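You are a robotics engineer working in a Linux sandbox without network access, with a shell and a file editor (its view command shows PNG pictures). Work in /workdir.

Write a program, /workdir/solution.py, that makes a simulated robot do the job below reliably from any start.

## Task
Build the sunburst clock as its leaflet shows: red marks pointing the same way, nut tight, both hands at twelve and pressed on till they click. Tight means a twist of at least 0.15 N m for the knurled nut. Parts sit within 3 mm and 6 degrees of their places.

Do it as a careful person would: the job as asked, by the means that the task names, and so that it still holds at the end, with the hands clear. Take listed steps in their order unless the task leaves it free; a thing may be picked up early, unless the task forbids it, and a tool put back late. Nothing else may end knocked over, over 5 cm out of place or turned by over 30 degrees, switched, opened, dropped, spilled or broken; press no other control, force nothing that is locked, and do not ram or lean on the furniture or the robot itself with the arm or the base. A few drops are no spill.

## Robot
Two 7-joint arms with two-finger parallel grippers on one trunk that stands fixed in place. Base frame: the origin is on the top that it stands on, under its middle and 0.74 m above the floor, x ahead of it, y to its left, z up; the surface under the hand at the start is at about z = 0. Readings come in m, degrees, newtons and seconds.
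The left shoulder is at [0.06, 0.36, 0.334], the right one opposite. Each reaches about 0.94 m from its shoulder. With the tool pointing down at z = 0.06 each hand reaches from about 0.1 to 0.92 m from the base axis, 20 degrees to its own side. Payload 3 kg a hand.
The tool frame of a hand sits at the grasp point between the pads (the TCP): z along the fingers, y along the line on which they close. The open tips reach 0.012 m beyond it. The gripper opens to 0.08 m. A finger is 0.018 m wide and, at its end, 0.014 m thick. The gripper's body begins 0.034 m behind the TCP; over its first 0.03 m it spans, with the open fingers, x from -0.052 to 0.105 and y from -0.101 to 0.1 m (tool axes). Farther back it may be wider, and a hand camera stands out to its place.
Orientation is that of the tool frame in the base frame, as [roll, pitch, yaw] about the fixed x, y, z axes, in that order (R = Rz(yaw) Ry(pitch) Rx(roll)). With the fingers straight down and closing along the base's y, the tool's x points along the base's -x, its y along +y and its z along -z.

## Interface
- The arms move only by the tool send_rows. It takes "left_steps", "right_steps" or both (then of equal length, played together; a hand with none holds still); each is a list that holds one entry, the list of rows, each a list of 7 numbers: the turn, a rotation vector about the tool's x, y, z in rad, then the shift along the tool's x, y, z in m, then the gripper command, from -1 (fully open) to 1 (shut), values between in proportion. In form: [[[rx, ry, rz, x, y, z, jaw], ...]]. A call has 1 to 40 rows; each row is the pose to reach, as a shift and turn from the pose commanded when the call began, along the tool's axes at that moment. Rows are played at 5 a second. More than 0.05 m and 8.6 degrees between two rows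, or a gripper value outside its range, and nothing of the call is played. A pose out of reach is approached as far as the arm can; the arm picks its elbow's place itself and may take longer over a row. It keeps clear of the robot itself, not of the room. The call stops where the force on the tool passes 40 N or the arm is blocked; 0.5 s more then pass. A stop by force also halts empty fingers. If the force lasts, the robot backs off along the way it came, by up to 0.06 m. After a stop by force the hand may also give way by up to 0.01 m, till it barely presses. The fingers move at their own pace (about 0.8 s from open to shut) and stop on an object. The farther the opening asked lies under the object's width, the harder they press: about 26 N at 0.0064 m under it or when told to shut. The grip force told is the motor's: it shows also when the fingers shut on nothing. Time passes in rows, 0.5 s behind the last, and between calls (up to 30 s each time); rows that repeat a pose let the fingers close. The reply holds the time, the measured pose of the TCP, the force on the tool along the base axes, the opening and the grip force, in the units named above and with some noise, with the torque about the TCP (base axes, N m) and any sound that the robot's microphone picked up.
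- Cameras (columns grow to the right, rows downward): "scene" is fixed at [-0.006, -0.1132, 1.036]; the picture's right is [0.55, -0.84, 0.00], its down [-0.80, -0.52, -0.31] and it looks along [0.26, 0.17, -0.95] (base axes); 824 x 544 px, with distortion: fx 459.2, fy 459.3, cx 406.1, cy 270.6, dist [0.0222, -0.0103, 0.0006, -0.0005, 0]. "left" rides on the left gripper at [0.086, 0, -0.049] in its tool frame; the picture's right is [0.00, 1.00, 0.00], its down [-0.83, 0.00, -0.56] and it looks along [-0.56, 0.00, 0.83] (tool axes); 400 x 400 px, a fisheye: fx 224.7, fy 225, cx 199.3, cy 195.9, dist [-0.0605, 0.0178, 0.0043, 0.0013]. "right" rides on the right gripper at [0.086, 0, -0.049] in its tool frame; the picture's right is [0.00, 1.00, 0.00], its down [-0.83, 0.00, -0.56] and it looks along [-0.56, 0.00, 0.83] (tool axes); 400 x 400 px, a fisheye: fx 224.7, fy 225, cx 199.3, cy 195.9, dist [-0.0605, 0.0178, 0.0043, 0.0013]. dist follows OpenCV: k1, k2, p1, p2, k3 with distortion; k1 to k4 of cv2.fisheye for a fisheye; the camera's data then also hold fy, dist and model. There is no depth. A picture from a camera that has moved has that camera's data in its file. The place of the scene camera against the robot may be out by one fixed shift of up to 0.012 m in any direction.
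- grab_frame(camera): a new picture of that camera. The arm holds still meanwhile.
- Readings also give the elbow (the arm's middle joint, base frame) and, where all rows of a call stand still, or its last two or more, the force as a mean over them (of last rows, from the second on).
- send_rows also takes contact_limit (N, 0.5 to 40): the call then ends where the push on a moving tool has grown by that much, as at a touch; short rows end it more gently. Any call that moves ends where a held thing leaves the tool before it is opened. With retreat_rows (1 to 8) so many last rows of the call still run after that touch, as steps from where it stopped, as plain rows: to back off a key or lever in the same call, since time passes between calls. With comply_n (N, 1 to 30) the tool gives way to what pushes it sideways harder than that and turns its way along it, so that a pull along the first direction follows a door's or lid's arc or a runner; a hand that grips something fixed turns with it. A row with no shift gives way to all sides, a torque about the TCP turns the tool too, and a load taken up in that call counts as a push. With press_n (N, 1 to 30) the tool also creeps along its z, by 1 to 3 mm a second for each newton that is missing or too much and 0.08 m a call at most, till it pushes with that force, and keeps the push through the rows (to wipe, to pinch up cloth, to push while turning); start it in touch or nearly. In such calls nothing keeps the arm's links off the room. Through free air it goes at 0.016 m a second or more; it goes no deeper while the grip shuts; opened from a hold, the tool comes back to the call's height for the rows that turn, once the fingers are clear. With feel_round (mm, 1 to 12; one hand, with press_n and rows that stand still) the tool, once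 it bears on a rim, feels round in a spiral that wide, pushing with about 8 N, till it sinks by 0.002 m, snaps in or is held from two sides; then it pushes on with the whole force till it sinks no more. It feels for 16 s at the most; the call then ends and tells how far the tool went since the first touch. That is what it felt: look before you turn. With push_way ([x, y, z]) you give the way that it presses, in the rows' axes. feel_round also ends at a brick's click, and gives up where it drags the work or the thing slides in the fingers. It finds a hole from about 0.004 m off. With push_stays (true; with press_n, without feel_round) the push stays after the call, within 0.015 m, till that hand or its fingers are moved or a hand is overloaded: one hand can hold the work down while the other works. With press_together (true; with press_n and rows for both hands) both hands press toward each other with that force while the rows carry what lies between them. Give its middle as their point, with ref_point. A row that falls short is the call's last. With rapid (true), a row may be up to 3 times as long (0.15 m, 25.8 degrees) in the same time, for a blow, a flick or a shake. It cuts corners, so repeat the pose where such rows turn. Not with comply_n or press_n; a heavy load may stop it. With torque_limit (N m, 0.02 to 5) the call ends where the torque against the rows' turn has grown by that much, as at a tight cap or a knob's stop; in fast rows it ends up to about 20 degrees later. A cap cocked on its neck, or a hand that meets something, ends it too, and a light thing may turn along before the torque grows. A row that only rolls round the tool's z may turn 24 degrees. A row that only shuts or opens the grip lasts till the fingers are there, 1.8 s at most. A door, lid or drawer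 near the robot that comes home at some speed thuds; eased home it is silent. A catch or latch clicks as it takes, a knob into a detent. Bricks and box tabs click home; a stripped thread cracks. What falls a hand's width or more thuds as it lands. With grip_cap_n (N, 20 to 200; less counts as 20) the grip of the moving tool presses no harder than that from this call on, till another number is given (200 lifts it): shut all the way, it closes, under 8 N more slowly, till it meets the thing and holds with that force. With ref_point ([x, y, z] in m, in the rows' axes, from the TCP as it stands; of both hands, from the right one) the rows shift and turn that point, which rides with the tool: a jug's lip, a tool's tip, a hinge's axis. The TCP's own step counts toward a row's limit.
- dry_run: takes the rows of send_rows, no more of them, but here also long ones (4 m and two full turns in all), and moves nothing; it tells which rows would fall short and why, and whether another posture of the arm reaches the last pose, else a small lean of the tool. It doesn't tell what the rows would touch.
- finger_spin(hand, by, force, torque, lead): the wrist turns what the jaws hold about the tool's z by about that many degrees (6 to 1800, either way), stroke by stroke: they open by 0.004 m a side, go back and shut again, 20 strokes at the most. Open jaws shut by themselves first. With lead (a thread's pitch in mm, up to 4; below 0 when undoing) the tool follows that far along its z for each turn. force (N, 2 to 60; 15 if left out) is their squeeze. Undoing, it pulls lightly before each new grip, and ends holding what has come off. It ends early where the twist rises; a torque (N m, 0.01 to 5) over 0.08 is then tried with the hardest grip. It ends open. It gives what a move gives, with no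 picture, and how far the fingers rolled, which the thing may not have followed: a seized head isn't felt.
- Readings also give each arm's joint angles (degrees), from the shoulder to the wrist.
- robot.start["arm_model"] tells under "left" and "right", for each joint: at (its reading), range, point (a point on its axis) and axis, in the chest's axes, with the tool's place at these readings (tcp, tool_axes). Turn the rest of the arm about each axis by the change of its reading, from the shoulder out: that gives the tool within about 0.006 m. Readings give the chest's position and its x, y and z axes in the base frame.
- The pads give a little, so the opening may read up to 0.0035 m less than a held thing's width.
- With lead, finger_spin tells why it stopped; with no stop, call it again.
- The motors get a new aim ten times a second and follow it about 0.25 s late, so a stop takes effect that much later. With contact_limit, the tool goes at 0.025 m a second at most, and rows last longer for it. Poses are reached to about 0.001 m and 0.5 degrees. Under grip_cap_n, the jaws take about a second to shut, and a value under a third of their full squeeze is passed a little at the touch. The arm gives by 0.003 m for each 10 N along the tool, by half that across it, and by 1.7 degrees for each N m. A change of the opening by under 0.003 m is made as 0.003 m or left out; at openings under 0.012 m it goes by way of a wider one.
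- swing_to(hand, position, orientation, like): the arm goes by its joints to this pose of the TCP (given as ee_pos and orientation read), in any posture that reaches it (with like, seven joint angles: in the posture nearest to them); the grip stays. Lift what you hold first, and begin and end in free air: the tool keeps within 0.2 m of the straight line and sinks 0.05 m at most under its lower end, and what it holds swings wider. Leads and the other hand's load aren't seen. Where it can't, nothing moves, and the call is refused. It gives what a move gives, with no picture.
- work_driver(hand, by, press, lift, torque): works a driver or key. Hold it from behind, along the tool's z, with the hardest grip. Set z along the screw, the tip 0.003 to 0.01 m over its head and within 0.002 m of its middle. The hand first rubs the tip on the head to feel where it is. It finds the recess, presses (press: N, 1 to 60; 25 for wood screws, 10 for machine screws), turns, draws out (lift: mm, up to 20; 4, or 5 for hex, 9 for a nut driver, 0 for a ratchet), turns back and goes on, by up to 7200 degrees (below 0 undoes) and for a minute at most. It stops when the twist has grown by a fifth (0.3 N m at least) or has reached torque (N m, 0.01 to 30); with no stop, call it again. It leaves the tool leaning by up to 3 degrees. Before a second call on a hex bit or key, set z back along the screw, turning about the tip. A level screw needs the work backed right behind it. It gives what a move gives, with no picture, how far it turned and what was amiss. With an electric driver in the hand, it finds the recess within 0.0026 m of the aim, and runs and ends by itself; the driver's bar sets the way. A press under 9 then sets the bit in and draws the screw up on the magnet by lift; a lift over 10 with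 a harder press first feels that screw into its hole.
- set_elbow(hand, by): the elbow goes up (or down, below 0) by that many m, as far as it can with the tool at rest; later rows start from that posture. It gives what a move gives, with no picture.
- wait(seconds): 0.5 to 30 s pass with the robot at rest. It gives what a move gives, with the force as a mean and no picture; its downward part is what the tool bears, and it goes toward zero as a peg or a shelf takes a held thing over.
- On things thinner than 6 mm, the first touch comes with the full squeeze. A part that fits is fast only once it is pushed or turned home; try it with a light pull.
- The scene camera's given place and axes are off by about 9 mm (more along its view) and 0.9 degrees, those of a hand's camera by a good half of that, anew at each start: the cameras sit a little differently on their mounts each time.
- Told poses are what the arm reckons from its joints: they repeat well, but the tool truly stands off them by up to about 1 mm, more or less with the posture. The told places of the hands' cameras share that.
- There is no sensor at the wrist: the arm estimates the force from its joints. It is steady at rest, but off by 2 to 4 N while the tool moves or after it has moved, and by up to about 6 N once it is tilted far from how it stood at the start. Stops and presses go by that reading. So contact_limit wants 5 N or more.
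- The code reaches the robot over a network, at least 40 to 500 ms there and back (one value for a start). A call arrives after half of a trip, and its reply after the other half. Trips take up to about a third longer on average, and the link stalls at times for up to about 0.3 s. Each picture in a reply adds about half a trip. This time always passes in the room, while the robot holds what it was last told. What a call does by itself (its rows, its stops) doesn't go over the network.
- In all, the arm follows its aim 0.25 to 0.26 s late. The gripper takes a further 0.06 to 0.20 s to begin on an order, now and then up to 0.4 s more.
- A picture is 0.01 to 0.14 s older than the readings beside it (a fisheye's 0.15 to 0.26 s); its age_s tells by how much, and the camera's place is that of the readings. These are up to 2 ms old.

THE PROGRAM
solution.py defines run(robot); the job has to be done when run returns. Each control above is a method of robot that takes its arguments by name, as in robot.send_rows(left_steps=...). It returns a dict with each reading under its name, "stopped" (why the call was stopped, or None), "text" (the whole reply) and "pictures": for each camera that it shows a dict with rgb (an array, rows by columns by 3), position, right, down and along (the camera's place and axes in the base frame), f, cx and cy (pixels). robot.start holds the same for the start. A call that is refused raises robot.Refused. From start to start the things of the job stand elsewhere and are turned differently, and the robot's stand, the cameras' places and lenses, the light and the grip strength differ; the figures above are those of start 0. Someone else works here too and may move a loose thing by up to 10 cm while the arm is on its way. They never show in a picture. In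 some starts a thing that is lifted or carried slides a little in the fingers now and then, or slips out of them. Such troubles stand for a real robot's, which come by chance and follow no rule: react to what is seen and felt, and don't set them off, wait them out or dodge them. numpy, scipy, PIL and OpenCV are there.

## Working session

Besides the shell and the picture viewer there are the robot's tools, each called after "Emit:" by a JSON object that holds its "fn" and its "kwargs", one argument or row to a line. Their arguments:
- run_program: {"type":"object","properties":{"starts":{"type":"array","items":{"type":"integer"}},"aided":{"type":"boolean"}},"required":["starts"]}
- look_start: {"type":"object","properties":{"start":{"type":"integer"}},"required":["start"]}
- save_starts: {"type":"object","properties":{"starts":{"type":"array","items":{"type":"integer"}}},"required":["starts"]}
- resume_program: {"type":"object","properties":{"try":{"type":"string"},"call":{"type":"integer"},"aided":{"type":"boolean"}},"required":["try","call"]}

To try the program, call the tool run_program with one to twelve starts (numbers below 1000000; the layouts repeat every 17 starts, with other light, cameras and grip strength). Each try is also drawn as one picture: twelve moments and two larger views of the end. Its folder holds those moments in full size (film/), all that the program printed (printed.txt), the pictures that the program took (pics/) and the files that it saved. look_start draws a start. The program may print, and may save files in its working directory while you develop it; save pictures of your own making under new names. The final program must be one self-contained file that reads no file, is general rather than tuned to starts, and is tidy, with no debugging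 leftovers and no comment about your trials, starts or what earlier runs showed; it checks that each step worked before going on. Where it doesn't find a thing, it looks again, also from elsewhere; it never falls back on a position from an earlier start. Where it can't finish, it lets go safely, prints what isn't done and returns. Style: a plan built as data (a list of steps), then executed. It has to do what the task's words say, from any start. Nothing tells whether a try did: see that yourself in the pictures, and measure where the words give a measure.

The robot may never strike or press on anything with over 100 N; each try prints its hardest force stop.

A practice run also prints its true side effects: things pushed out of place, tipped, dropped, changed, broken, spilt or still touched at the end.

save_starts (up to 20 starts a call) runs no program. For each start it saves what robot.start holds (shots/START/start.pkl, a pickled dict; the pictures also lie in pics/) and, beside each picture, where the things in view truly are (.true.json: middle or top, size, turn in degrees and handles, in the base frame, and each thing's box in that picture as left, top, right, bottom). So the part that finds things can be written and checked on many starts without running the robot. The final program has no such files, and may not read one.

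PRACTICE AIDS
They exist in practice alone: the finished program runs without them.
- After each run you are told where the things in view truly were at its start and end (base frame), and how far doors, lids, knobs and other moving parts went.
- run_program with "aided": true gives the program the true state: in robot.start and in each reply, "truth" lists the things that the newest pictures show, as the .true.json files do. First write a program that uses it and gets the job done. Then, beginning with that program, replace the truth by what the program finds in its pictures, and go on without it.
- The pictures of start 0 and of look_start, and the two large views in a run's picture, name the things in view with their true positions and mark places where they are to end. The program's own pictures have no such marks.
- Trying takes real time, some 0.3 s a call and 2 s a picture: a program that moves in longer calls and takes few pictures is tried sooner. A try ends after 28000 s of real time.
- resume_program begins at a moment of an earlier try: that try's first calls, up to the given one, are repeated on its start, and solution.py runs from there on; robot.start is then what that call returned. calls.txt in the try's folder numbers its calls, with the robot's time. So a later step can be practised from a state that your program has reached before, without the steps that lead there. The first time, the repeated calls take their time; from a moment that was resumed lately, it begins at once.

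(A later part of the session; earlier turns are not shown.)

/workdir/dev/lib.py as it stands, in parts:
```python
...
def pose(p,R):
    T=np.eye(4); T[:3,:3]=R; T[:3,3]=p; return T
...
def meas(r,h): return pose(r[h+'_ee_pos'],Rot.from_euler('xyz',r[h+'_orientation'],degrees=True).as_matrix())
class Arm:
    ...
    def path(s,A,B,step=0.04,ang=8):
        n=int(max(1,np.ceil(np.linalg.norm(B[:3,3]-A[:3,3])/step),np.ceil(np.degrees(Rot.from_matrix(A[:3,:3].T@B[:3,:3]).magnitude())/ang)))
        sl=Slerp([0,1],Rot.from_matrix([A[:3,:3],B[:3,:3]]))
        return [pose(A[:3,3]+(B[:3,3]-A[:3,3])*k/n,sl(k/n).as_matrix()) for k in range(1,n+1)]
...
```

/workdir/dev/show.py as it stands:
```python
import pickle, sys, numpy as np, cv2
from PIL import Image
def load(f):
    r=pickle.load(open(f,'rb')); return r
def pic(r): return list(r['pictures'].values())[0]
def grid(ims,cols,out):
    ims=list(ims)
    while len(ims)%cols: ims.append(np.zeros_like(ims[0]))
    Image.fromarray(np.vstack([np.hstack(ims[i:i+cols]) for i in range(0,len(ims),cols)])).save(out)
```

Emit:
{"fn": "run_program", "kwargs": {
  "starts": [8],
  "aided": true
}}

```text
start 8: the program ran to its end; ended at 154 s after 103 calls; force stops 2, the hardest at 40 N; side effects: none; picture: runs/003_start8/film.png
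truly, at the start (base frame, m): clock back middle [0.358, 0.007, 0.028], turned -91.0 degrees; long brown ray middle [0.337, 0.254, 0.014], turned 86.0 degrees; long brown ray middle [0.43, 0.25, 0.014], turned 88.0 degrees; long brown ray middle [0.524, 0.247, 0.014], turned 90.0 degrees; short teal ray middle [0.383, 0.238, 0.014], turned 86.0 degrees; short teal ray middle [0.477, 0.235, 0.014], turned 88.0 degrees; short teal ray middle [0.571, 0.231, 0.014], turned 90.0 degrees; clock dial middle [0.466, -0.262, 0.007], turned -31.0 degrees; knurled nut middle [0.188, -0.175, 0.005], turned 163.0 degrees; short hour hand middle [0.271, -0.18, 0.005], turned 144.0 degrees; long minute hand middle [0.383, -0.433, 0.005], turned 177.0 degrees; clock leaflet middle [0.667, -0.062, 0.133], turned -92.0 degrees; ray rest middle [0.451, 0.241, 0.005], turned -92.0 degrees; medium tree tier middle [0.445, 0.535, 0.031], turned -108.0 degrees; star middle [0.29, 0.4, 0.035], turned -90.0 degrees; yellow peg light middle [0.309, 0.447, 0.025], turned -150.0 degrees
truly, at the end (base frame, m): clock back middle [0.358, 0.007, 0.028], turned -91.0 degrees; long brown ray middle [0.337, 0.254, 0.014], turned 86.0 degrees; long brown ray middle [0.43, 0.25, 0.014], turned 88.0 degrees; long brown ray middle [0.524, 0.247, 0.014], turned 90.0 degrees; short teal ray middle [0.383, 0.238, 0.014], turned 86.0 degrees; short teal ray middle [0.477, 0.235, 0.014], turned 88.0 degrees; short teal ray middle [0.571, 0.231, 0.014], turned 90.0 degrees; clock dial middle [0.466, -0.262, 0.007], turned -31.0 degrees; knurled nut middle [0.188, -0.175, 0.005], turned 163.0 degrees; short hour hand middle [0.271, -0.18, 0.005], turned 144.0 degrees; long minute hand middle [0.383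, -0.433, 0.005], turned 177.0 degrees; ray rest middle [0.451, 0.241, 0.005], turned -92.0 degrees; clock leaflet middle [0.667, -0.062, 0.133], turned -92.0 degrees; star middle [0.29, 0.4, 0.035], turned -90.0 degrees; yellow peg light middle [0.309, 0.447, 0.025], turned -150.0 degrees
on: [0.0001, 0.0001, 0.334]
chest axes: [[1.0, 0.0, 0.0], [0.0, 1.0, 0.0], [0.0, 0.0, 1.0]]
stops so far: 2, the hardest at 40 N
stopped in row 2 (right hand): the force on the tool passed its limit at 40 N (the readings are from after the stop); the commanded pose is now the measured one
nut 0 [ 0.2244 -0.175   0.0526] [0.3626, -0.3687, 0.0142] [-179.5, 9.9, 135.6] [90.4, -48.0, -116.4, 161.4, -111.1, 46.8, 118.6]
nut 1 [ 0.2121 -0.175   0.0469] [0.3478, -0.3502, 0.0162] [-179.2, 9.3, 140.1] [91.2, -47.7, -115.6, 163.6, -111.6, 47.0, 117.4]
nut 2 [ 0.2001 -0.1541  0.0469] [0.3578, -0.3258, 0.0193] [-172.8, 4.4, -161.0] [100.8, -41.9, -117.4, 161.5, -107.3, 40.4, 63.2]
nut 3 [ 0.2001 -0.1959  0.0469] [0.3396, -0.342, 0.0151] [-178.7, 9.2, 142.3] [95.6, -43.2, -117.3, 164.1, -111.6, 43.0, 119.3]
nut 4 [ 0.1942 -0.1858  0.0517] [0.3394, -0.342, 0.0152] [-178.7, 9.2, 142.4] [95.6, -43.1, -117.3, 164.1, -111.5, 43.1, 119.2]
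ray 0 [0.4615 0.24   0.1819] [0.4615, 0.2403, 0.1815] [180.0, -30.1, 179.9] [7.1, 8.0, 6.6, 130.3, 6.4, 71.2, 10.3]
ray 1 [0.4648 0.24   0.0754] [0.4643, 0.2402, 0.0756] [179.8, -25.2, -180.0] [8.0, 19.1, 6.4, 134.3, 4.9, 51.3, 10.5]
ray 2 [0.4485 0.24   0.0682] [0.4481, 0.2397, 0.0683] [179.8, -0.3, -179.9] [13.1, 11.6, 3.4, 154.0, -3.2, 14.8, 19.7]
ray 3 [0.43   0.2215 0.0682] [0.4296, 0.2217, 0.0681] [179.9, 0.2, 89.9] [-3.3, 11.3, 20.1, 156.0, -15.7, 13.7, -58.4]
ray 4 [0.43   0.2585 0.0682] [0.4294, 0.2583, 0.0679] [179.9, 0.0, -90.0] [29.2, 9.6, -11.7, 158.1, 8.8, 12.7, 99.0]
ray 5 [0.43   0.2351 0.0713] [0.4302, 0.2356, 0.0709] [-180.0, 15.1, 90.2] [-58.2, 27.2, 58.6, 156.6, -41.1, 12.0, -51.9]
ray 6 [0.4431 0.2269 0.0682] [0.4426, 0.2271, 0.0681] [180.0, 0.0, 134.9] [-25.8, 15.7, 37.9, 152.8, -33.6, 17.5, -1.7]
lback 0 [0.3895 0.007  0.1919] [0.3893, 0.0073, 0.1916] [-179.9, -29.9, -180.0] [-18.2, 24.8, 61.3, 123.2, -1.1, 66.4, 45.5]
lback 1 [0.3596 0.007  0.103 ] [0.3597, 0.0075, 0.1027] [179.9, 0.1, -180.0] [-0.9, 17.6, 46.5, 143.3, -28.9, 27.3, 70.3]
lback 2 [0.3591 0.0059 0.103 ] [0.3587, 0.0064, 0.1032] [-180.0, -0.1, 135.0] [-9.7, 21.6, 54.6, 142.4, -36.9, 30.0, 31.0]
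lback 3 [0.358  0.0054 0.103 ] [0.3582, 0.0054, 0.1033] [179.8, -0.1, 90.0] [-17.0, 27.0, 61.5, 141.3, -46.3, 33.9, -7.4]
lback 4 [0.3569 0.0059 0.103 ] [0.3569, 0.006, 0.103] [-179.9, -0.2, 45.2] [-23.1, 34.0, 67.4, 140.4, -55.0, 39.3, -46.7]
lback 5 [0.3591 0.0081 0.103 ] [0.3592, 0.008, 0.1027] [179.9, 0.1, -135.2] [7.9, 15.1, 38.6, 143.9, -21.9, 25.9, 110.2]
```

```bash
cd /workdir; grep -E "^(back|dial|min|hour|nut|STOP|stopped|row|fell)" runs/003_start8/printed.txt; grep -vE "^(left_|right_|chest|t:|back|dial|min|hour|nut|ray|lback)" runs/003_start8/printed.txt | sort | uniq -c
```

```text
back 0 [0.3895 0.007  0.1919] [0.3896, 0.0073, 0.1916] [-179.9, -30.0, 180.0] [23.7, 15.0, 18.4, 120.6, 16.1, 68.8, 33.4]
back 1 [0.3778 0.007  0.127 ] [0.3773, 0.0073, 0.127] [179.9, -20.2, 180.0] [27.0, 16.5, 18.2, 129.8, 12.1, 49.4, 36.1]
back 2 [0.3596 0.007  0.103 ] [0.3595, 0.0068, 0.1028] [179.9, -0.1, -179.8] [36.7, 13.1, 13.1, 142.5, -6.7, 24.8, 55.4]
back 3 [0.3591 0.0081 0.103 ] [0.3593, 0.0079, 0.1026] [179.9, -0.1, -135.1] [29.4, 13.8, 20.0, 142.2, -10.8, 25.3, 13.7]
back 4 [0.358  0.0086 0.103 ] [0.3582, 0.0085, 0.1024] [180.0, -0.2, -90.2] [21.9, 14.6, 27.0, 142.0, -15.5, 25.9, -27.7]
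back 5 [0.3569 0.0081 0.103 ] [0.3571, 0.0079, 0.1027] [179.9, -0.1, -45.0] [13.7, 15.8, 34.6, 141.9, -20.5, 26.6, -69.2]
back 6 [0.3591 0.0059 0.103 ] [0.3595, 0.0059, 0.103] [-180.0, 0.1, 135.0] [43.8, 12.7, 6.4, 142.7, -3.5, 24.7, 98.3]
back 7 [0.358  0.0054 0.103 ] [0.3577, 0.0053, 0.103] [-180.0, 0.1, 89.9] [102.4, 19.5, -47.5, 141.4, 30.9, 28.7, 118.9]
back 8 [0.3745 0.007  0.0735] [0.3746, 0.0077, 0.0735] [179.9, 10.2, 179.9] [86.1, 21.8, -31.3, 143.7, 12.6, 12.1, 45.1]
back 9 [0.3662 0.0213 0.0735] [0.3671, 0.0213, 0.0737] [-179.9, 10.0, -119.9] [51.4, 18.6, 0.8, 144.8, 8.7, 6.8, -16.5]
back 10 [0.3622 0.0142 0.0757] [0.3624, 0.0142, 0.0754] [-180.0, 19.7, -119.9] [36.5, 19.8, 15.7, 150.6, 12.1, -9.4, -22.1]
back 11 [0.4615 0.007  0.0782] [0.4617, 0.0073, 0.0776] [-179.9, 0.1, -180.0] [68.0, 27.0, -23.8, 127.4, 21.7, 29.4, 27.4]
back 12 [ 0.358  -0.0595  0.0782] [0.3587, -0.0592, 0.078] [-179.9, 0.2, -90.1] [52.9, 11.5, -6.8, 151.5, 4.9, 16.9, -48.3]
dial 0 [ 0.4984 -0.262   0.0792] [0.4985, -0.2619, 0.0789] [-180.0, -24.9, -179.9] [34.6, 23.7, -23.1, 128.3, 16.7, 55.9, -1.4]
dial 1 [ 0.4817 -0.262   0.0613] [0.4817, -0.2624, 0.0611] [179.8, -0.2, -180.0] [37.6, 16.9, -20.5, 148.4, 21.5, 16.9, -2.8]
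dial 2 [ 0.4738 -0.2484  0.0613] [0.4738, -0.2485, 0.0614] [-179.9, -0.1, -120.2] [25.9, 15.3, -9.0, 149.9, 8.4, 15.2, -50.7]
dial 3 [ 0.4582 -0.2484  0.0613] [0.4583, -0.2486, 0.0608] [-179.8, -0.1, -60.0] [14.1, 13.7, 1.3, 152.8, -1.4, 13.3, -103.3]
dial 4 [ 0.4738 -0.2756  0.0613] [0.4736, -0.2758, 0.0612] [179.9, 0.1, 119.9] [50.6, 18.2, -32.5, 149.5, 33.2, 17.7, 47.6]
dial 5 [ 0.4665 -0.2629  0.0635] [0.4661, -0.2625, 0.0635] [180.0, 15.1, 120.2] [75.8, 24.7, -49.9, 153.2, 19.8, 10.5, 68.9]
min 0 [ 0.4194 -0.433   0.0526] [0.4193, -0.433, 0.0522] [-179.9, -24.9, 179.8] [128.0, -21.9, -141.5, 143.3, -25.8, 47.5, 9.9]
min 1 [ 0.4071 -0.433   0.0469] [0.4073, -0.4328, 0.0469] [-179.8, -0.2, 179.9] [125.0, -15.5, -148.0, 159.0, -47.2, 11.5, 22.7]
min 2 [ 0.3951 -0.4121  0.0469] [0.3949, -0.4123, 0.0469] [-179.9, -0.2, -120.2] [112.6, -18.0, -136.0, 159.7, -61.3, 14.4, -24.2]
min 3 [ 0.3951 -0.4539  0.0469] [0.3951, -0.4537, 0.0467] [-179.9, 0.1, 120.0] [116.4, -16.0, -144.5, 159.5, -51.8, 11.9, 82.1]
min 4 [ 0.3892 -0.4438  0.0517] [0.3895, -0.4437, 0.0517] [179.7, 15.0, 119.7] [67.2, -69.6, -104.5, 161.9, -112.3, 71.2, 113.7]
STOP t: 84.8
stopped in row 3 (right hand): the force on the tool passed its limit at 40 N (the readings are from after the stop); the commanded pose is now the measured one
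hour 0 [ 0.3074 -0.18    0.0526] [0.4058, -0.472, 0.0143] [179.8, 14.9, 119.8] [70.6, -70.8, -112.0, 155.6, -117.5, 68.2, 111.9]
hour 1 [ 0.2951 -0.18    0.0469] [0.3665, -0.3701, 0.0254] [-178.0, 9.9, 141.4] [83.4, -56.1, -111.2, 162.6, -110.1, 56.0, 108.0]
hour 2 [ 0.2831 -0.1591  0.0469] [0.3715, -0.3466, 0.023] [-170.8, 3.5, -158.7] [92.7, -49.8, -113.1, 161.0, -107.6, 49.8, 54.5]
hour 3 [ 0.2831 -0.2009  0.0469] [0.3572, -0.364, 0.0234] [-179.2, 9.9, 135.6] [88.9, -46.4, -113.7, 163.0, -109.2, 46.7, 118.7]
hour 4 [ 0.2772 -0.1908  0.0517] [0.3573, -0.3641, 0.0234] [-179.2, 9.9, 135.7] [88.9, -46.4, -113.7, 163.0, -109.2, 46.7, 118.6]
STOP t: 96.5
stopped in row 2 (right hand): the force on the tool passed its limit at 40 N (the readings are from after the stop); the commanded pose is now the measured one
nut 0 [ 0.2244 -0.175   0.0526] [0.3626, -0.3687, 0.0142] [-179.5, 9.9, 135.6] [90.4, -48.0, -116.4, 161.4, -111.1, 46.8, 118.6]
nut 1 [ 0.2121 -0.175   0.0469] [0.3478, -0.3502, 0.0162] [-179.2, 9.3, 140.1] [91.2, -47.7, -115.6, 163.6, -111.6, 47.0, 117.4]
nut 2 [ 0.2001 -0.1541  0.0469] [0.3578, -0.3258, 0.0193] [-172.8, 4.4, -161.0] [100.8, -41.9, -117.4, 161.5, -107.3, 40.4, 63.2]
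nut 3 [ 0.2001 -0.1959  0.0469] [0.3396, -0.342, 0.0151] [-178.7, 9.2, 142.3] [95.6, -43.2, -117.3, 164.1, -111.6, 43.0, 119.3]
nut 4 [ 0.1942 -0.1858  0.0517] [0.3394, -0.342, 0.0152] [-178.7, 9.2, 142.4] [95.6, -43.1, -117.3, 164.1, -111.5, 43.1, 119.2]
      1 STOP t: 84.8
      1 STOP t: 96.5
      1 right joints allow a turn about the tool's z of: [0.0, -350.0]
      1 right joints allow a turn about the tool's z of: [20.0, -340.0]
      1 stopped in row 2 (right hand): the force on the tool passed its limit at 40 N (the readings are from after the stop); the commanded pose is now the measured one
      1 stopped in row 3 (right hand): the force on the tool passed its limit at 40 N (the readings are from after the stop); the commanded pose is now the measured one
      1 stops so far: 1, the hardest at 40 N
      1 stops so far: 2, the hardest at 40 N
```

View /workdir/runs/003_start8/film.png

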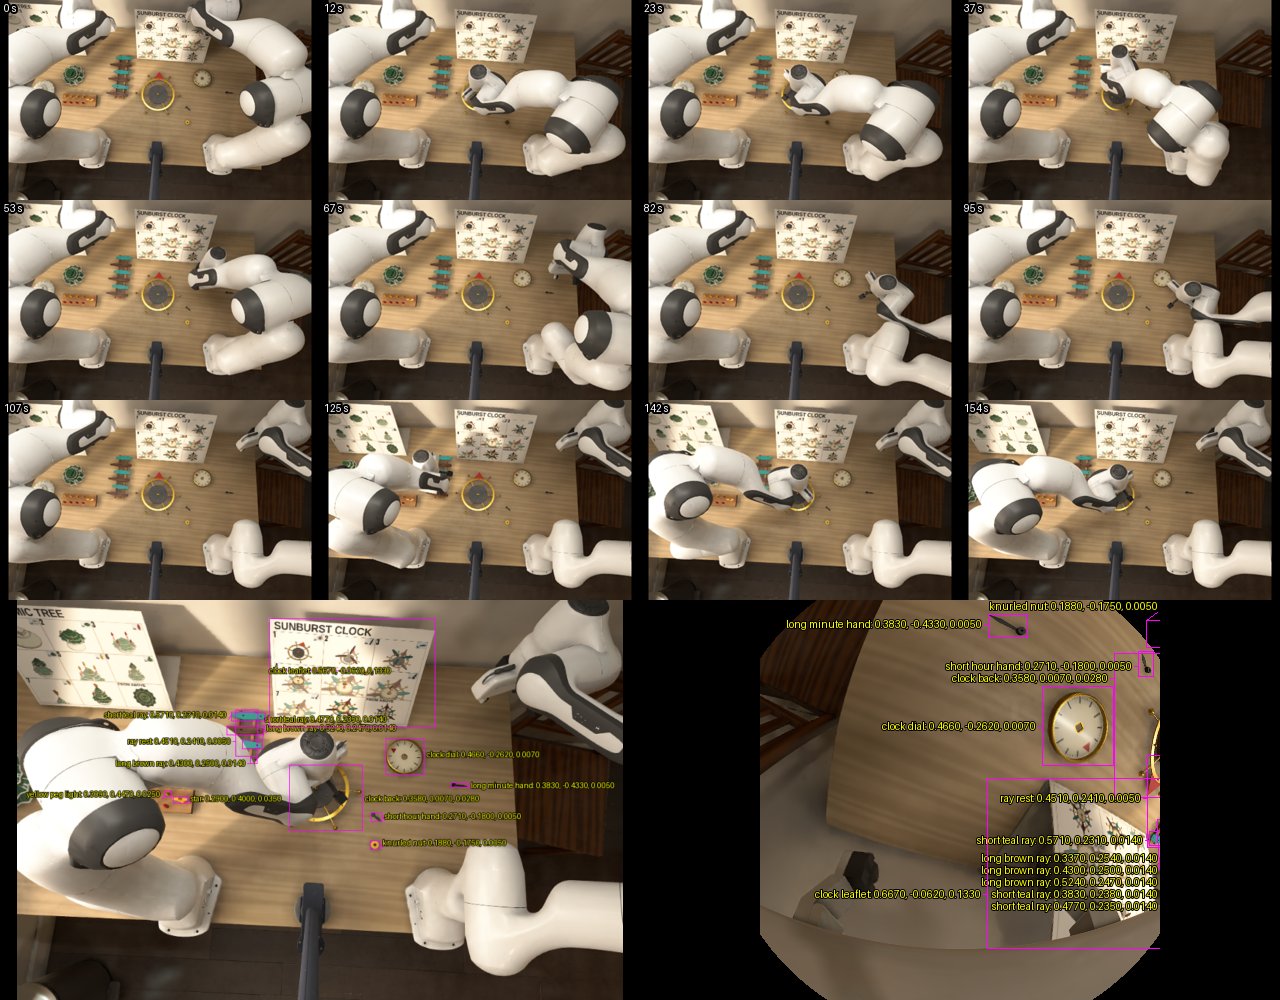

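```bash
cd /workdir; python3 -c "
import sys; sys.path.insert(0,'dev')
from show import *
ims=[cv2.resize(pic(load(f'runs/003_start8/back{k}.pkl'))['rgb'],None,fx=2,fy=2,interpolation=cv2.INTER_CUBIC) for k in [0,2,8,10]]
grid(ims,2,'dev/v.png')
ims=[cv2.resize(pic(load(f'runs/003_start8/{k}.pkl'))['rgb'][80:320,80:320],None,fx=2.5,fy=2.5,interpolation=cv2.INTER_CUBIC) for k in ['dial0','dial1','dial5','min0','min2','min4','ray1','ray2','ray3']]
grid(ims,3,'dev/v2.png')"
```

```text
(no output)
```

View /workdir/dev/v.png

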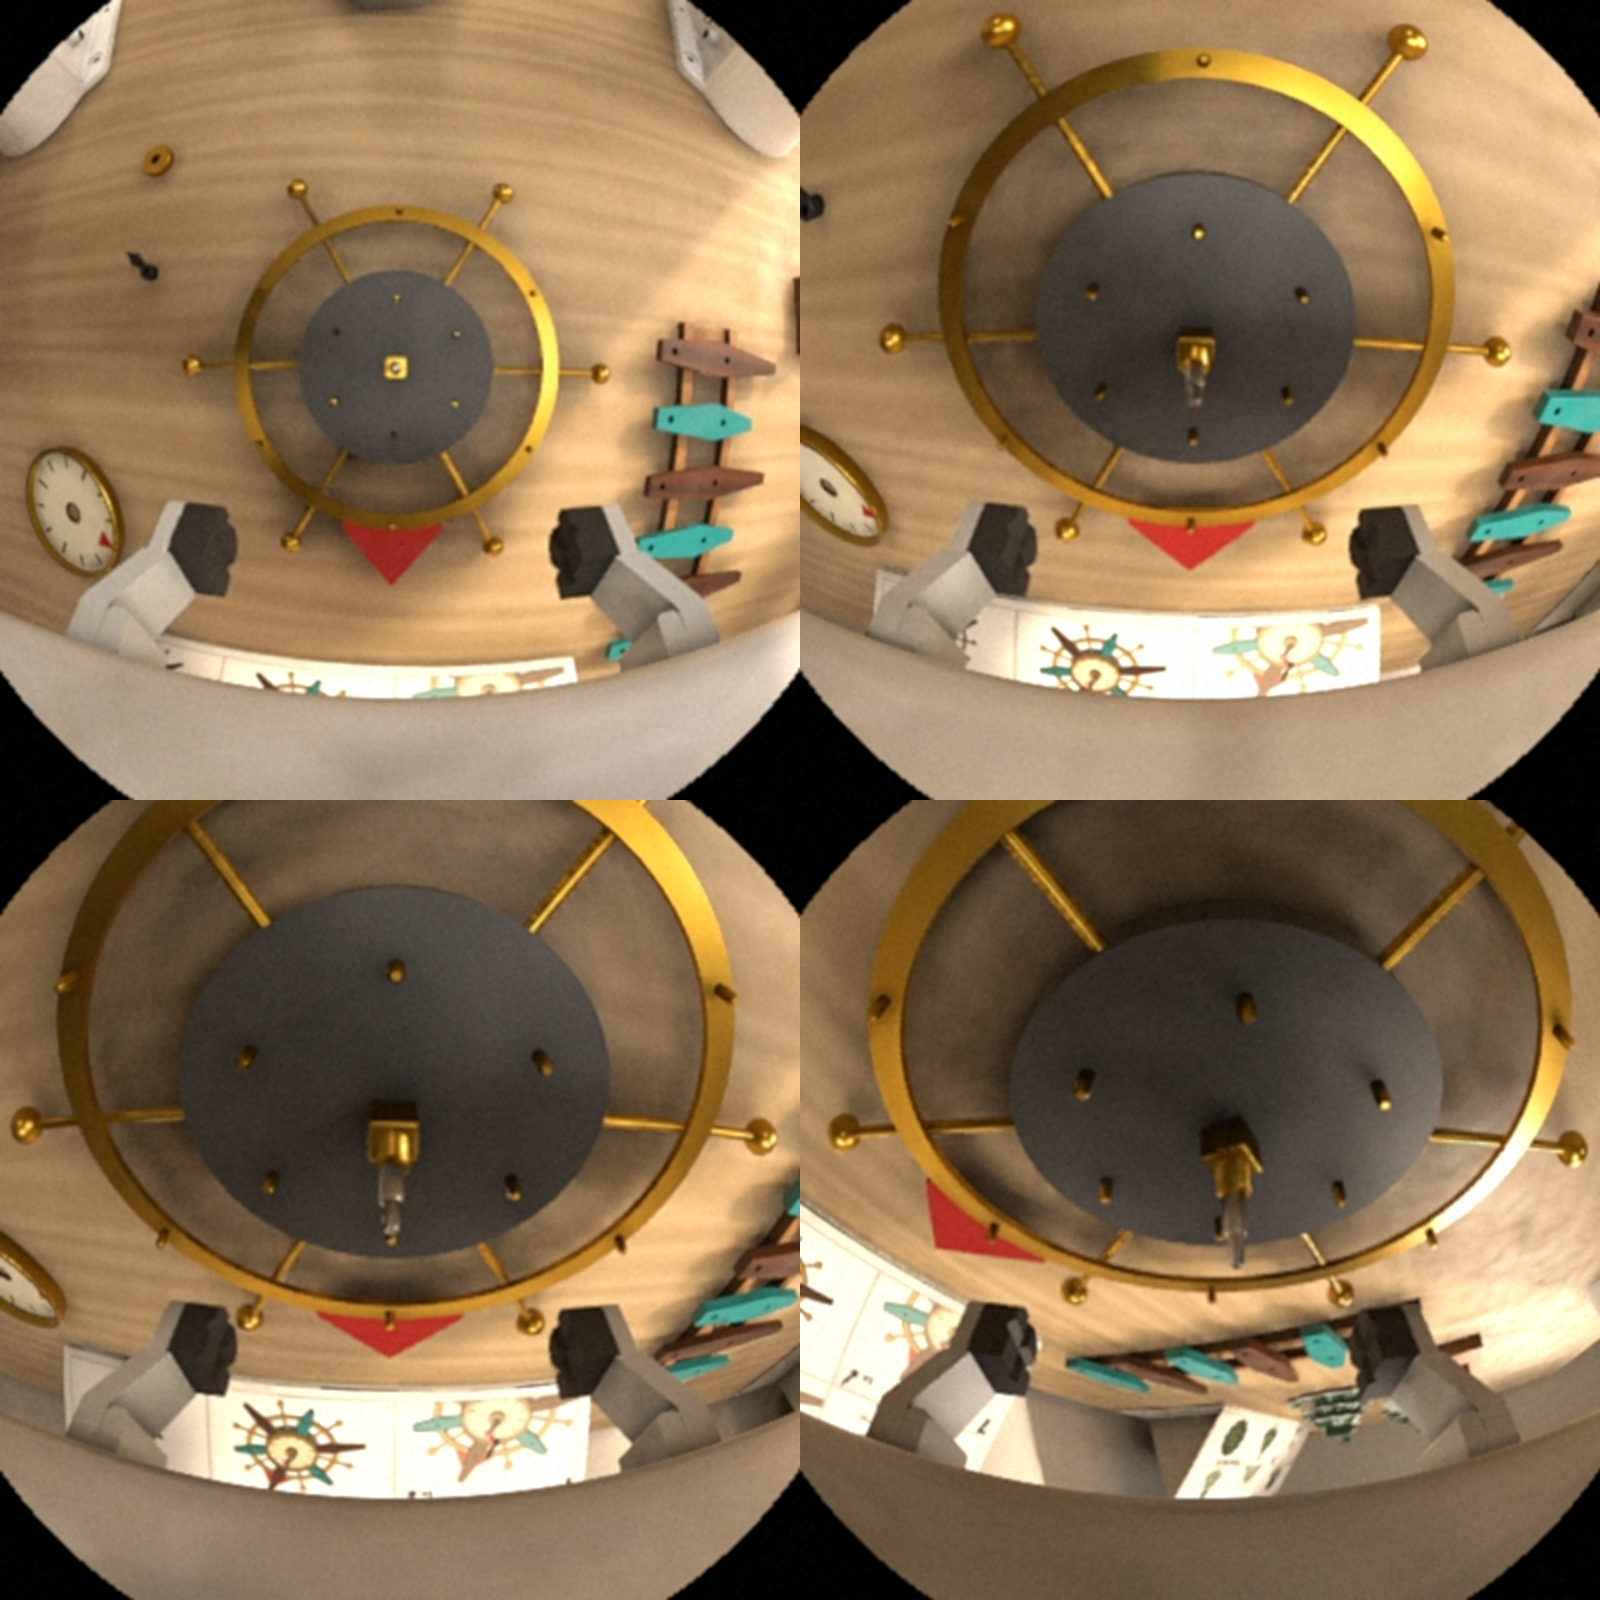

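View /workdir/dev/v2.png

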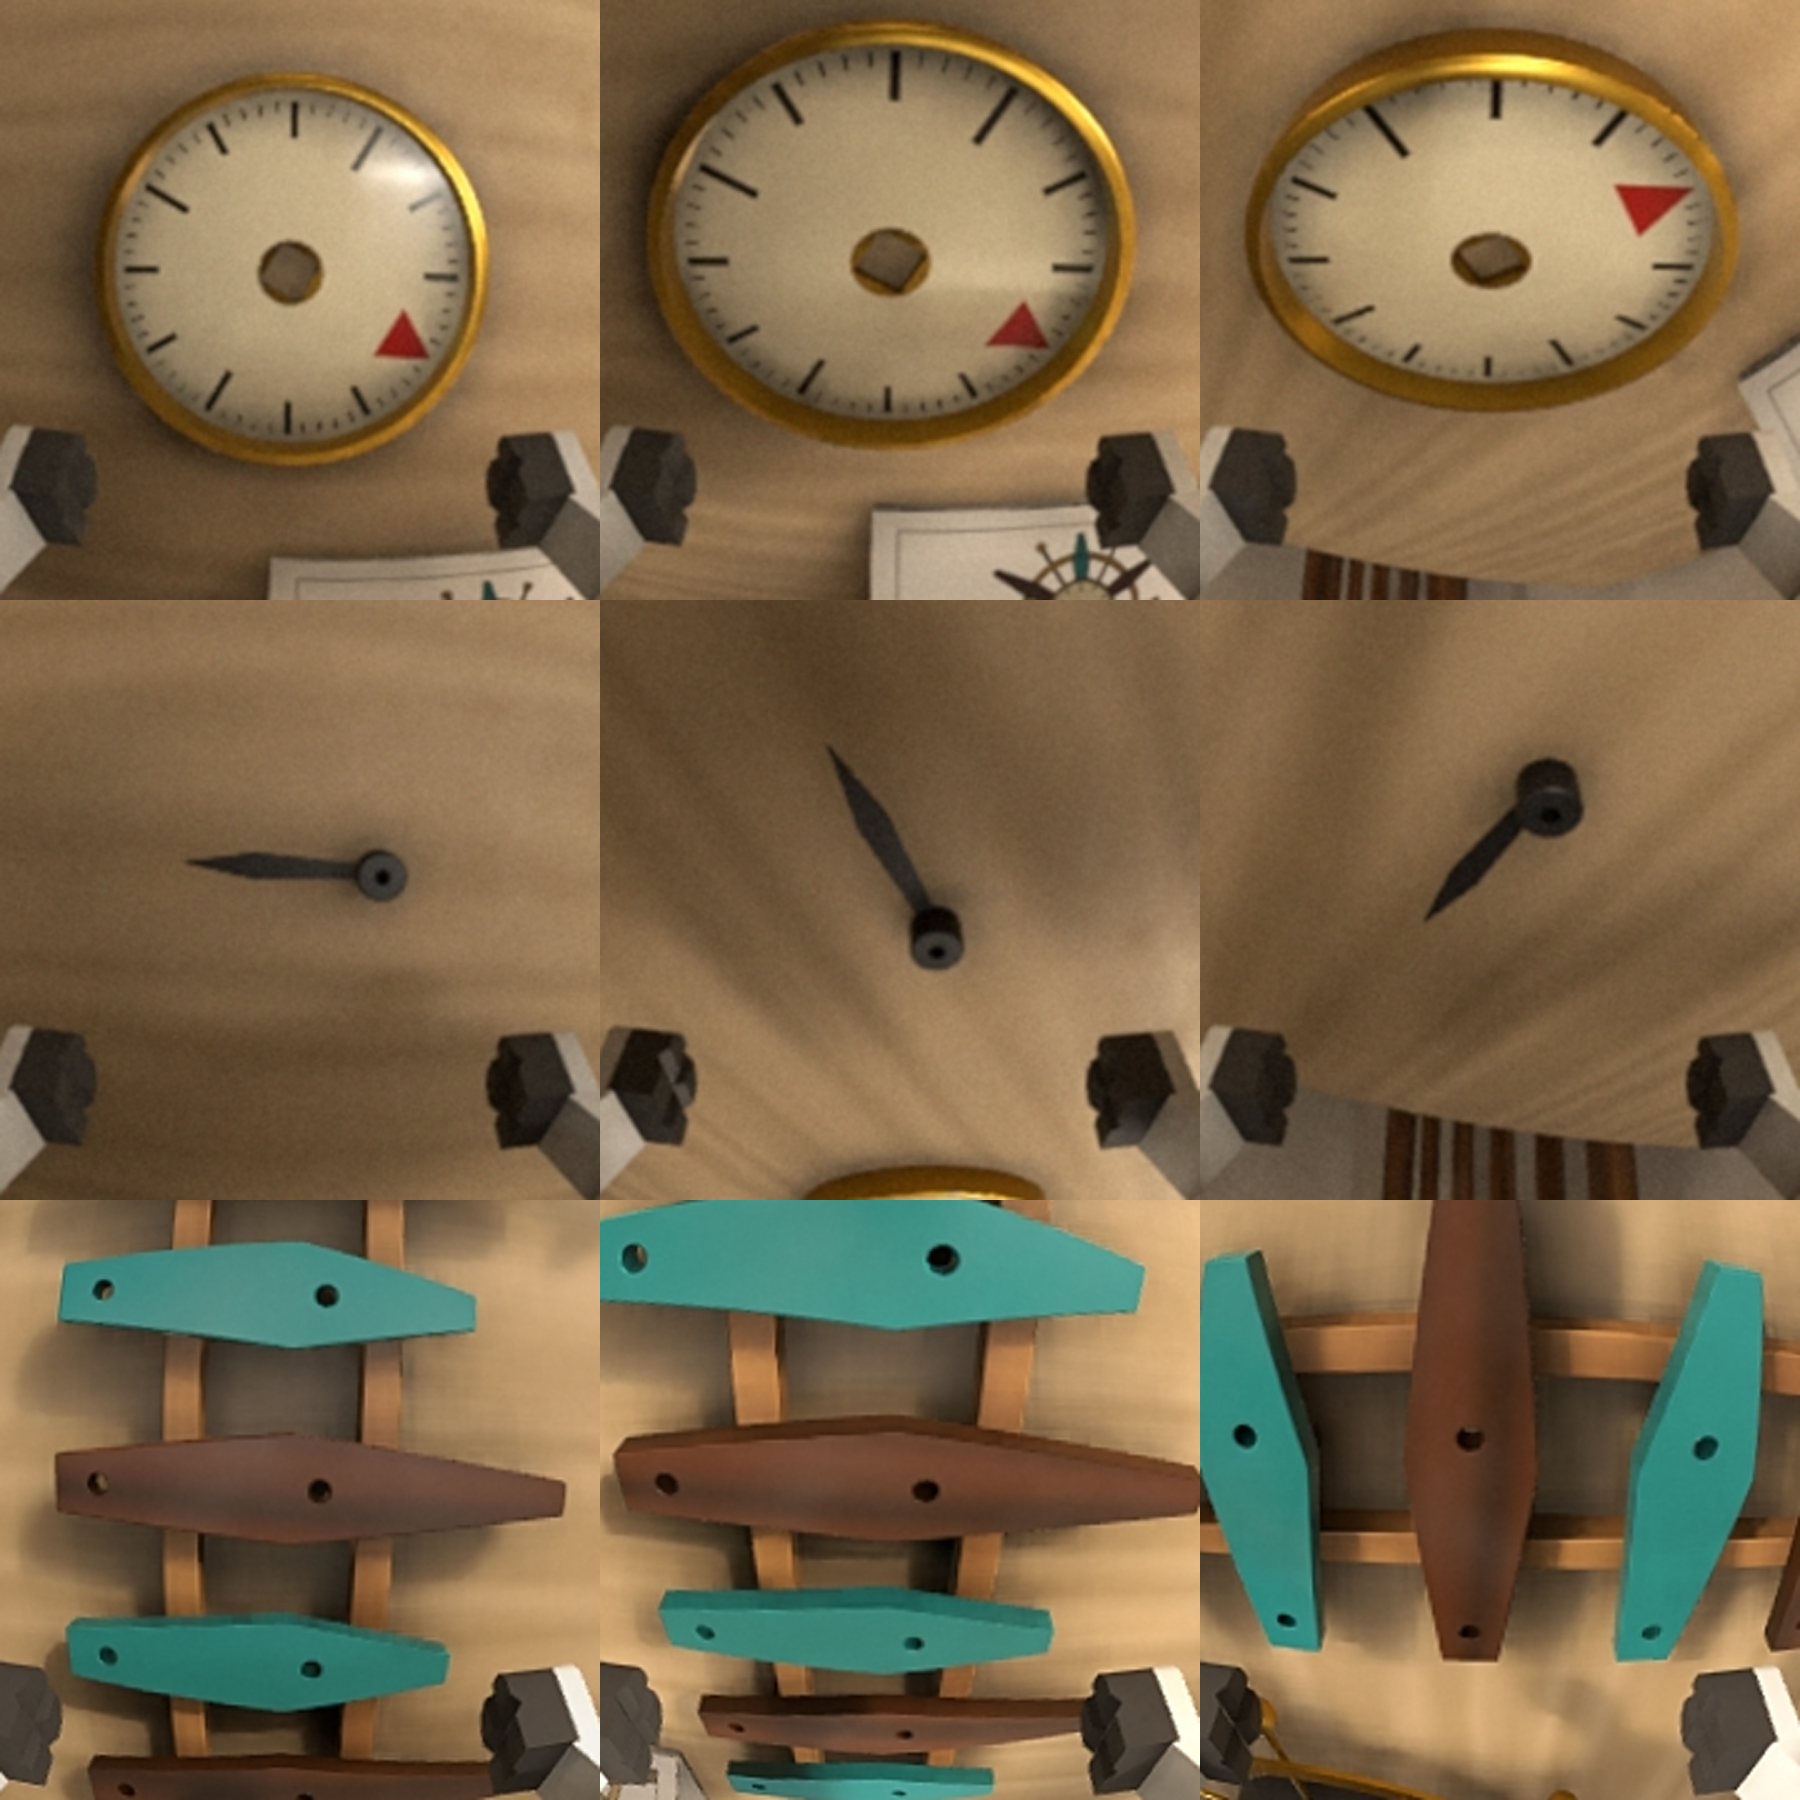

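```bash
cd /workdir; cat > dev/mount.py <<'E'
import sys; sys.path.insert(0,'dev')
from lib import *
for i in range(0,17,2):
    d=pickle.load(open(f'shots/{i}/start.pkl','rb'))
    for h in ['left','right']:
        p=d['pictures'][h]; C=pose(p['position'],np.stack([p['right'],p['down'],p['along']],1))
        M=np.linalg.inv(meas(d,h))@C
        print(i,h,M[:3,3],M[:3,2],M[:3,0],p['f'],p['fy'],p['cx'],p['cy'],p['dist'],p['rgb'].shape)
E
python3 dev/mount.py
```

```text
0 left [ 0.0856 -0.0003 -0.0488] [-0.5626 -0.0002  0.8267] [-0.0001  1.      0.0002] 224.7 225.0 199.3 195.9 [-0.0605  0.0178  0.0043  0.0013] (400, 400, 3)
0 right [ 0.0866 -0.0005 -0.0489] [-0.5626 -0.0004  0.8267] [0.0002 1.     0.0007] 224.7 225.0 199.3 195.9 [-0.0605  0.0178  0.0043  0.0013] (400, 400, 3)
2 left [ 0.0859  0.0005 -0.0489] [-0.5635  0.0012  0.826 ] [ 0.0014  1.     -0.0005] 224.7 225.0 199.3 195.9 [-0.0605  0.0178  0.0043  0.0013] (400, 400, 3)
2 right [ 0.0853 -0.0002 -0.0489] [-0.563   0.0007  0.8265] [ 0.0008  1.     -0.0003] 224.7 225.0 199.3 195.9 [-0.0605  0.0178  0.0043  0.0013] (400, 400, 3)
4 left [ 0.0853  0.0005 -0.0475] [-0.5626 -0.0005  0.8267] [0.0004 1.     0.0009] 224.7 225.0 199.3 195.9 [-0.0605  0.0178  0.0043  0.0013] (400, 400, 3)
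4 right [ 0.0851 -0.0003 -0.049 ] [-0.5622 -0.001   0.8269] [0.0003 1.     0.0015] 224.7 225.0 199.3 195.9 [-0.0605  0.0178  0.0043  0.0013] (400, 400, 3)
6 left [ 0.0863 -0.0002 -0.0485] [-0.5628 -0.0017  0.8265] [-0.0023  1.      0.0006] 224.7 225.0 199.3 195.9 [-0.0605  0.0178  0.0043  0.0013] (400, 400, 3)
6 right [ 0.0867  0.0008 -0.0492] [-0.5631 -0.0013  0.8263] [-0.0028  1.     -0.0004] 224.7 225.0 199.3 195.9 [-0.0605  0.0178  0.0043  0.0013] (400, 400, 3)
8 left [ 0.0864  0.0001 -0.0485] [-0.5619  0.0003  0.8273] [0.0012 1.     0.0005] 224.7 225.0 199.3 195.9 [-0.0605  0.0178  0.0043  0.0013] (400, 400, 3)
8 right [ 0.0858  0.0009 -0.0485] [-0.5626  0.      0.8268] [0.0011 1.     0.0006] 224.7 225.0 199.3 195.9 [-0.0605  0.0178  0.0043  0.0013] (400, 400, 3)
10 left [ 0.0861  0.0002 -0.0489] [-0.5625  0.0013  0.8268] [0.0024 1.     0.0001] 224.7 225.0 199.3 195.9 [-0.0605  0.0178  0.0043  0.0013] (400, 400, 3)
10 right [ 0.0853  0.0005 -0.0489] [-0.5627  0.0009  0.8267] [0.0019 1.     0.0003] 224.7 225.0 199.3 195.9 [-0.0605  0.0178  0.0043  0.0013] (400, 400, 3)
12 left [ 0.0859  0.0003 -0.0485] [-0.5628 -0.0005  0.8265] [0.0002 1.     0.0006] 224.7 225.0 199.3 195.9 [-0.0605  0.0178  0.0043  0.0013] (400, 400, 3)
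12 right [ 0.0851 -0.0003 -0.0486] [-0.5626  0.0008  0.8267] [ 0.0012  1.     -0.0001] 224.7 225.0 199.3 195.9 [-0.0605  0.0178  0.0043  0.0013] (400, 400, 3)
14 left [ 0.0859  0.0001 -0.0487] [-0.5631  0.0009  0.8264] [ 0.0014  1.     -0.0002] 224.7 225.0 199.3 195.9 [-0.0605  0.0178  0.0043  0.0013] (400, 400, 3)
14 right [ 0.0858 -0.0009 -0.0489] [-0.5626  0.0006  0.8267] [0.0013 1.     0.0001] 224.7 225.0 199.3 195.9 [-0.0605  0.0178  0.0043  0.0013] (400, 400, 3)
16 left [ 0.0859  0.0007 -0.0488] [-0.5626  0.0003  0.8267] [ 0.0004  1.     -0.0001] 224.7 225.0 199.3 195.9 [-0.0605  0.0178  0.0043  0.0013] (400, 400, 3)
16 right [ 0.0853  0.     -0.0483] [-0.5626  0.0009  0.8267] [0.0018 1.     0.0001] 224.7 225.0 199.3 195.9 [-0.0605  0.0178  0.0043  0.0013] (400, 400, 3)
```

```bash
cd /workdir; cat > dev/mount.py <<'E'
import sys,glob; sys.path.insert(0,'dev')
from lib import *
for h in ['right','left']:
  Ms=[]
  for f in sorted(glob.glob('runs/003_start8/*.pkl')):
    d=pickle.load(open(f,'rb'))
    if h not in d['pictures']: continue
    p=d['pictures'][h]; C=pose(p['position'],np.stack([p['right'],p['down'],p['along']],1))
    M=np.linalg.inv(meas(d,h))@C
    Ms.append([*M[:3,3],*M[:3,2],*M[:3,0]])
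  Ms=np.array(Ms); print(h,len(Ms),Ms.mean(0)*1000,Ms.std(0)*1000); print(Ms[:6]*1000)
print(d.keys()); print(d['text'])
E
python3 dev/mount.py
```

```text
Traceback (most recent call last):
  File "/workdir/dev/mount.py", line 9, in <module>
    M=np.linalg.inv(meas(d,h))@C
                    ~~~~^^^^^
  File "/workdir/dev/lib.py", line 11, in meas
    def meas(r,h): return pose(r[h+'_ee_pos'],Rot.from_euler('xyz',r[h+'_orientation'],degrees=True).as_matrix())
                               ~^^^^^^^^^^^^^
KeyError: 'right_ee_pos'
```

```bash
cd /workdir; python3 -c "
import pickle,glob,json
d=pickle.load(open('runs/003_start8/back0.pkl','rb')); print(d.keys()); print(d['text']); print({k:v for k,v in d['pictures']['right'].items() if k!='rgb'})
import re,numpy as np,sys
sys.path.insert(0,'dev')
from lib import *
Ms=[]
for l in open('runs/003_start8/printed.txt'):
    m=re.match(r'(back|dial|min) (\d+) \[.*?\] (\[.*?\]) (\[.*?\])',l)
    if m:
        p=pickle.load(open(f'runs/003_start8/{m[1]}{m[2]}.pkl','rb'))['pictures']['right']
        C=pose(p['position'],np.stack([p['right'],p['down'],p['along']],1))
        T=pose(eval(m[3]),Rot.from_euler('xyz',eval(m[4]),degrees=True).as_matrix())
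        M=np.linalg.inv(T)@C; Ms.append([*M[:3,3],*M[:3,2],*M[:3,0]])
Ms=np.array(Ms)*1000; print(Ms.mean(0),Ms.std(0)); print(Ms[:8])
"
```

```text
dict_keys(['stopped', 'text', 'taken', 'truth', 'pictures'])
taken
{'position': array([0.3399, 0.0083, 0.2767]), 'right': array([-0.0012,  1.    , -0.0018]), 'down': array([0.9973, 0.0014, 0.0741]), 'along': array([ 0.0741, -0.0017, -0.9973]), 'f': 224.7, 'cx': 199.3, 'cy': 195.9, 'fy': 225.0, 'dist': array([-0.0605,  0.0178,  0.0043,  0.0013]), 'model': 'fisheye', 'age_s': 0.21}
[  85.7584    0.5005  -48.8563 -562.359     0.3157  826.9049    0.9884  999.995     0.2837] [0.5889 0.4915 0.1712 0.4626 0.7515 0.3275 0.6791 0.0342 0.6315]
[[  85.5915    0.9147  -48.8504 -562.8225   -0.2572  826.6388    0.1392 1000.0022    0.4135]
 [  85.4669    0.885   -48.6813 -562.6522    0.3572  826.6646    0.4684 1000.0017   -0.1069]
 [  85.6817    1.1837  -48.6485 -563.1512   -0.1029  826.3195    0.5116 1000.0086    0.4462]
 [  85.0809    0.6442  -48.9505 -562.4621   -0.7468  826.8195    0.6146  999.99      1.3464]
 [  85.1714   -0.0967  -48.903  -561.8925    0.5513  827.2437    1.1907 1000.0019    0.0042]
 [  85.2212   -0.7631  -48.9527 -561.3325    0.9597  827.6245    0.8525  999.9929   -0.5532]
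 [  86.3942    0.6364  -48.7509 -562.263     0.9899  826.9826    1.4139  999.9904   -0.2025]
 [  87.1154    0.2478  -48.8521 -562.757     1.0847  826.6835    2.1457  999.9978    0.1963]]
```

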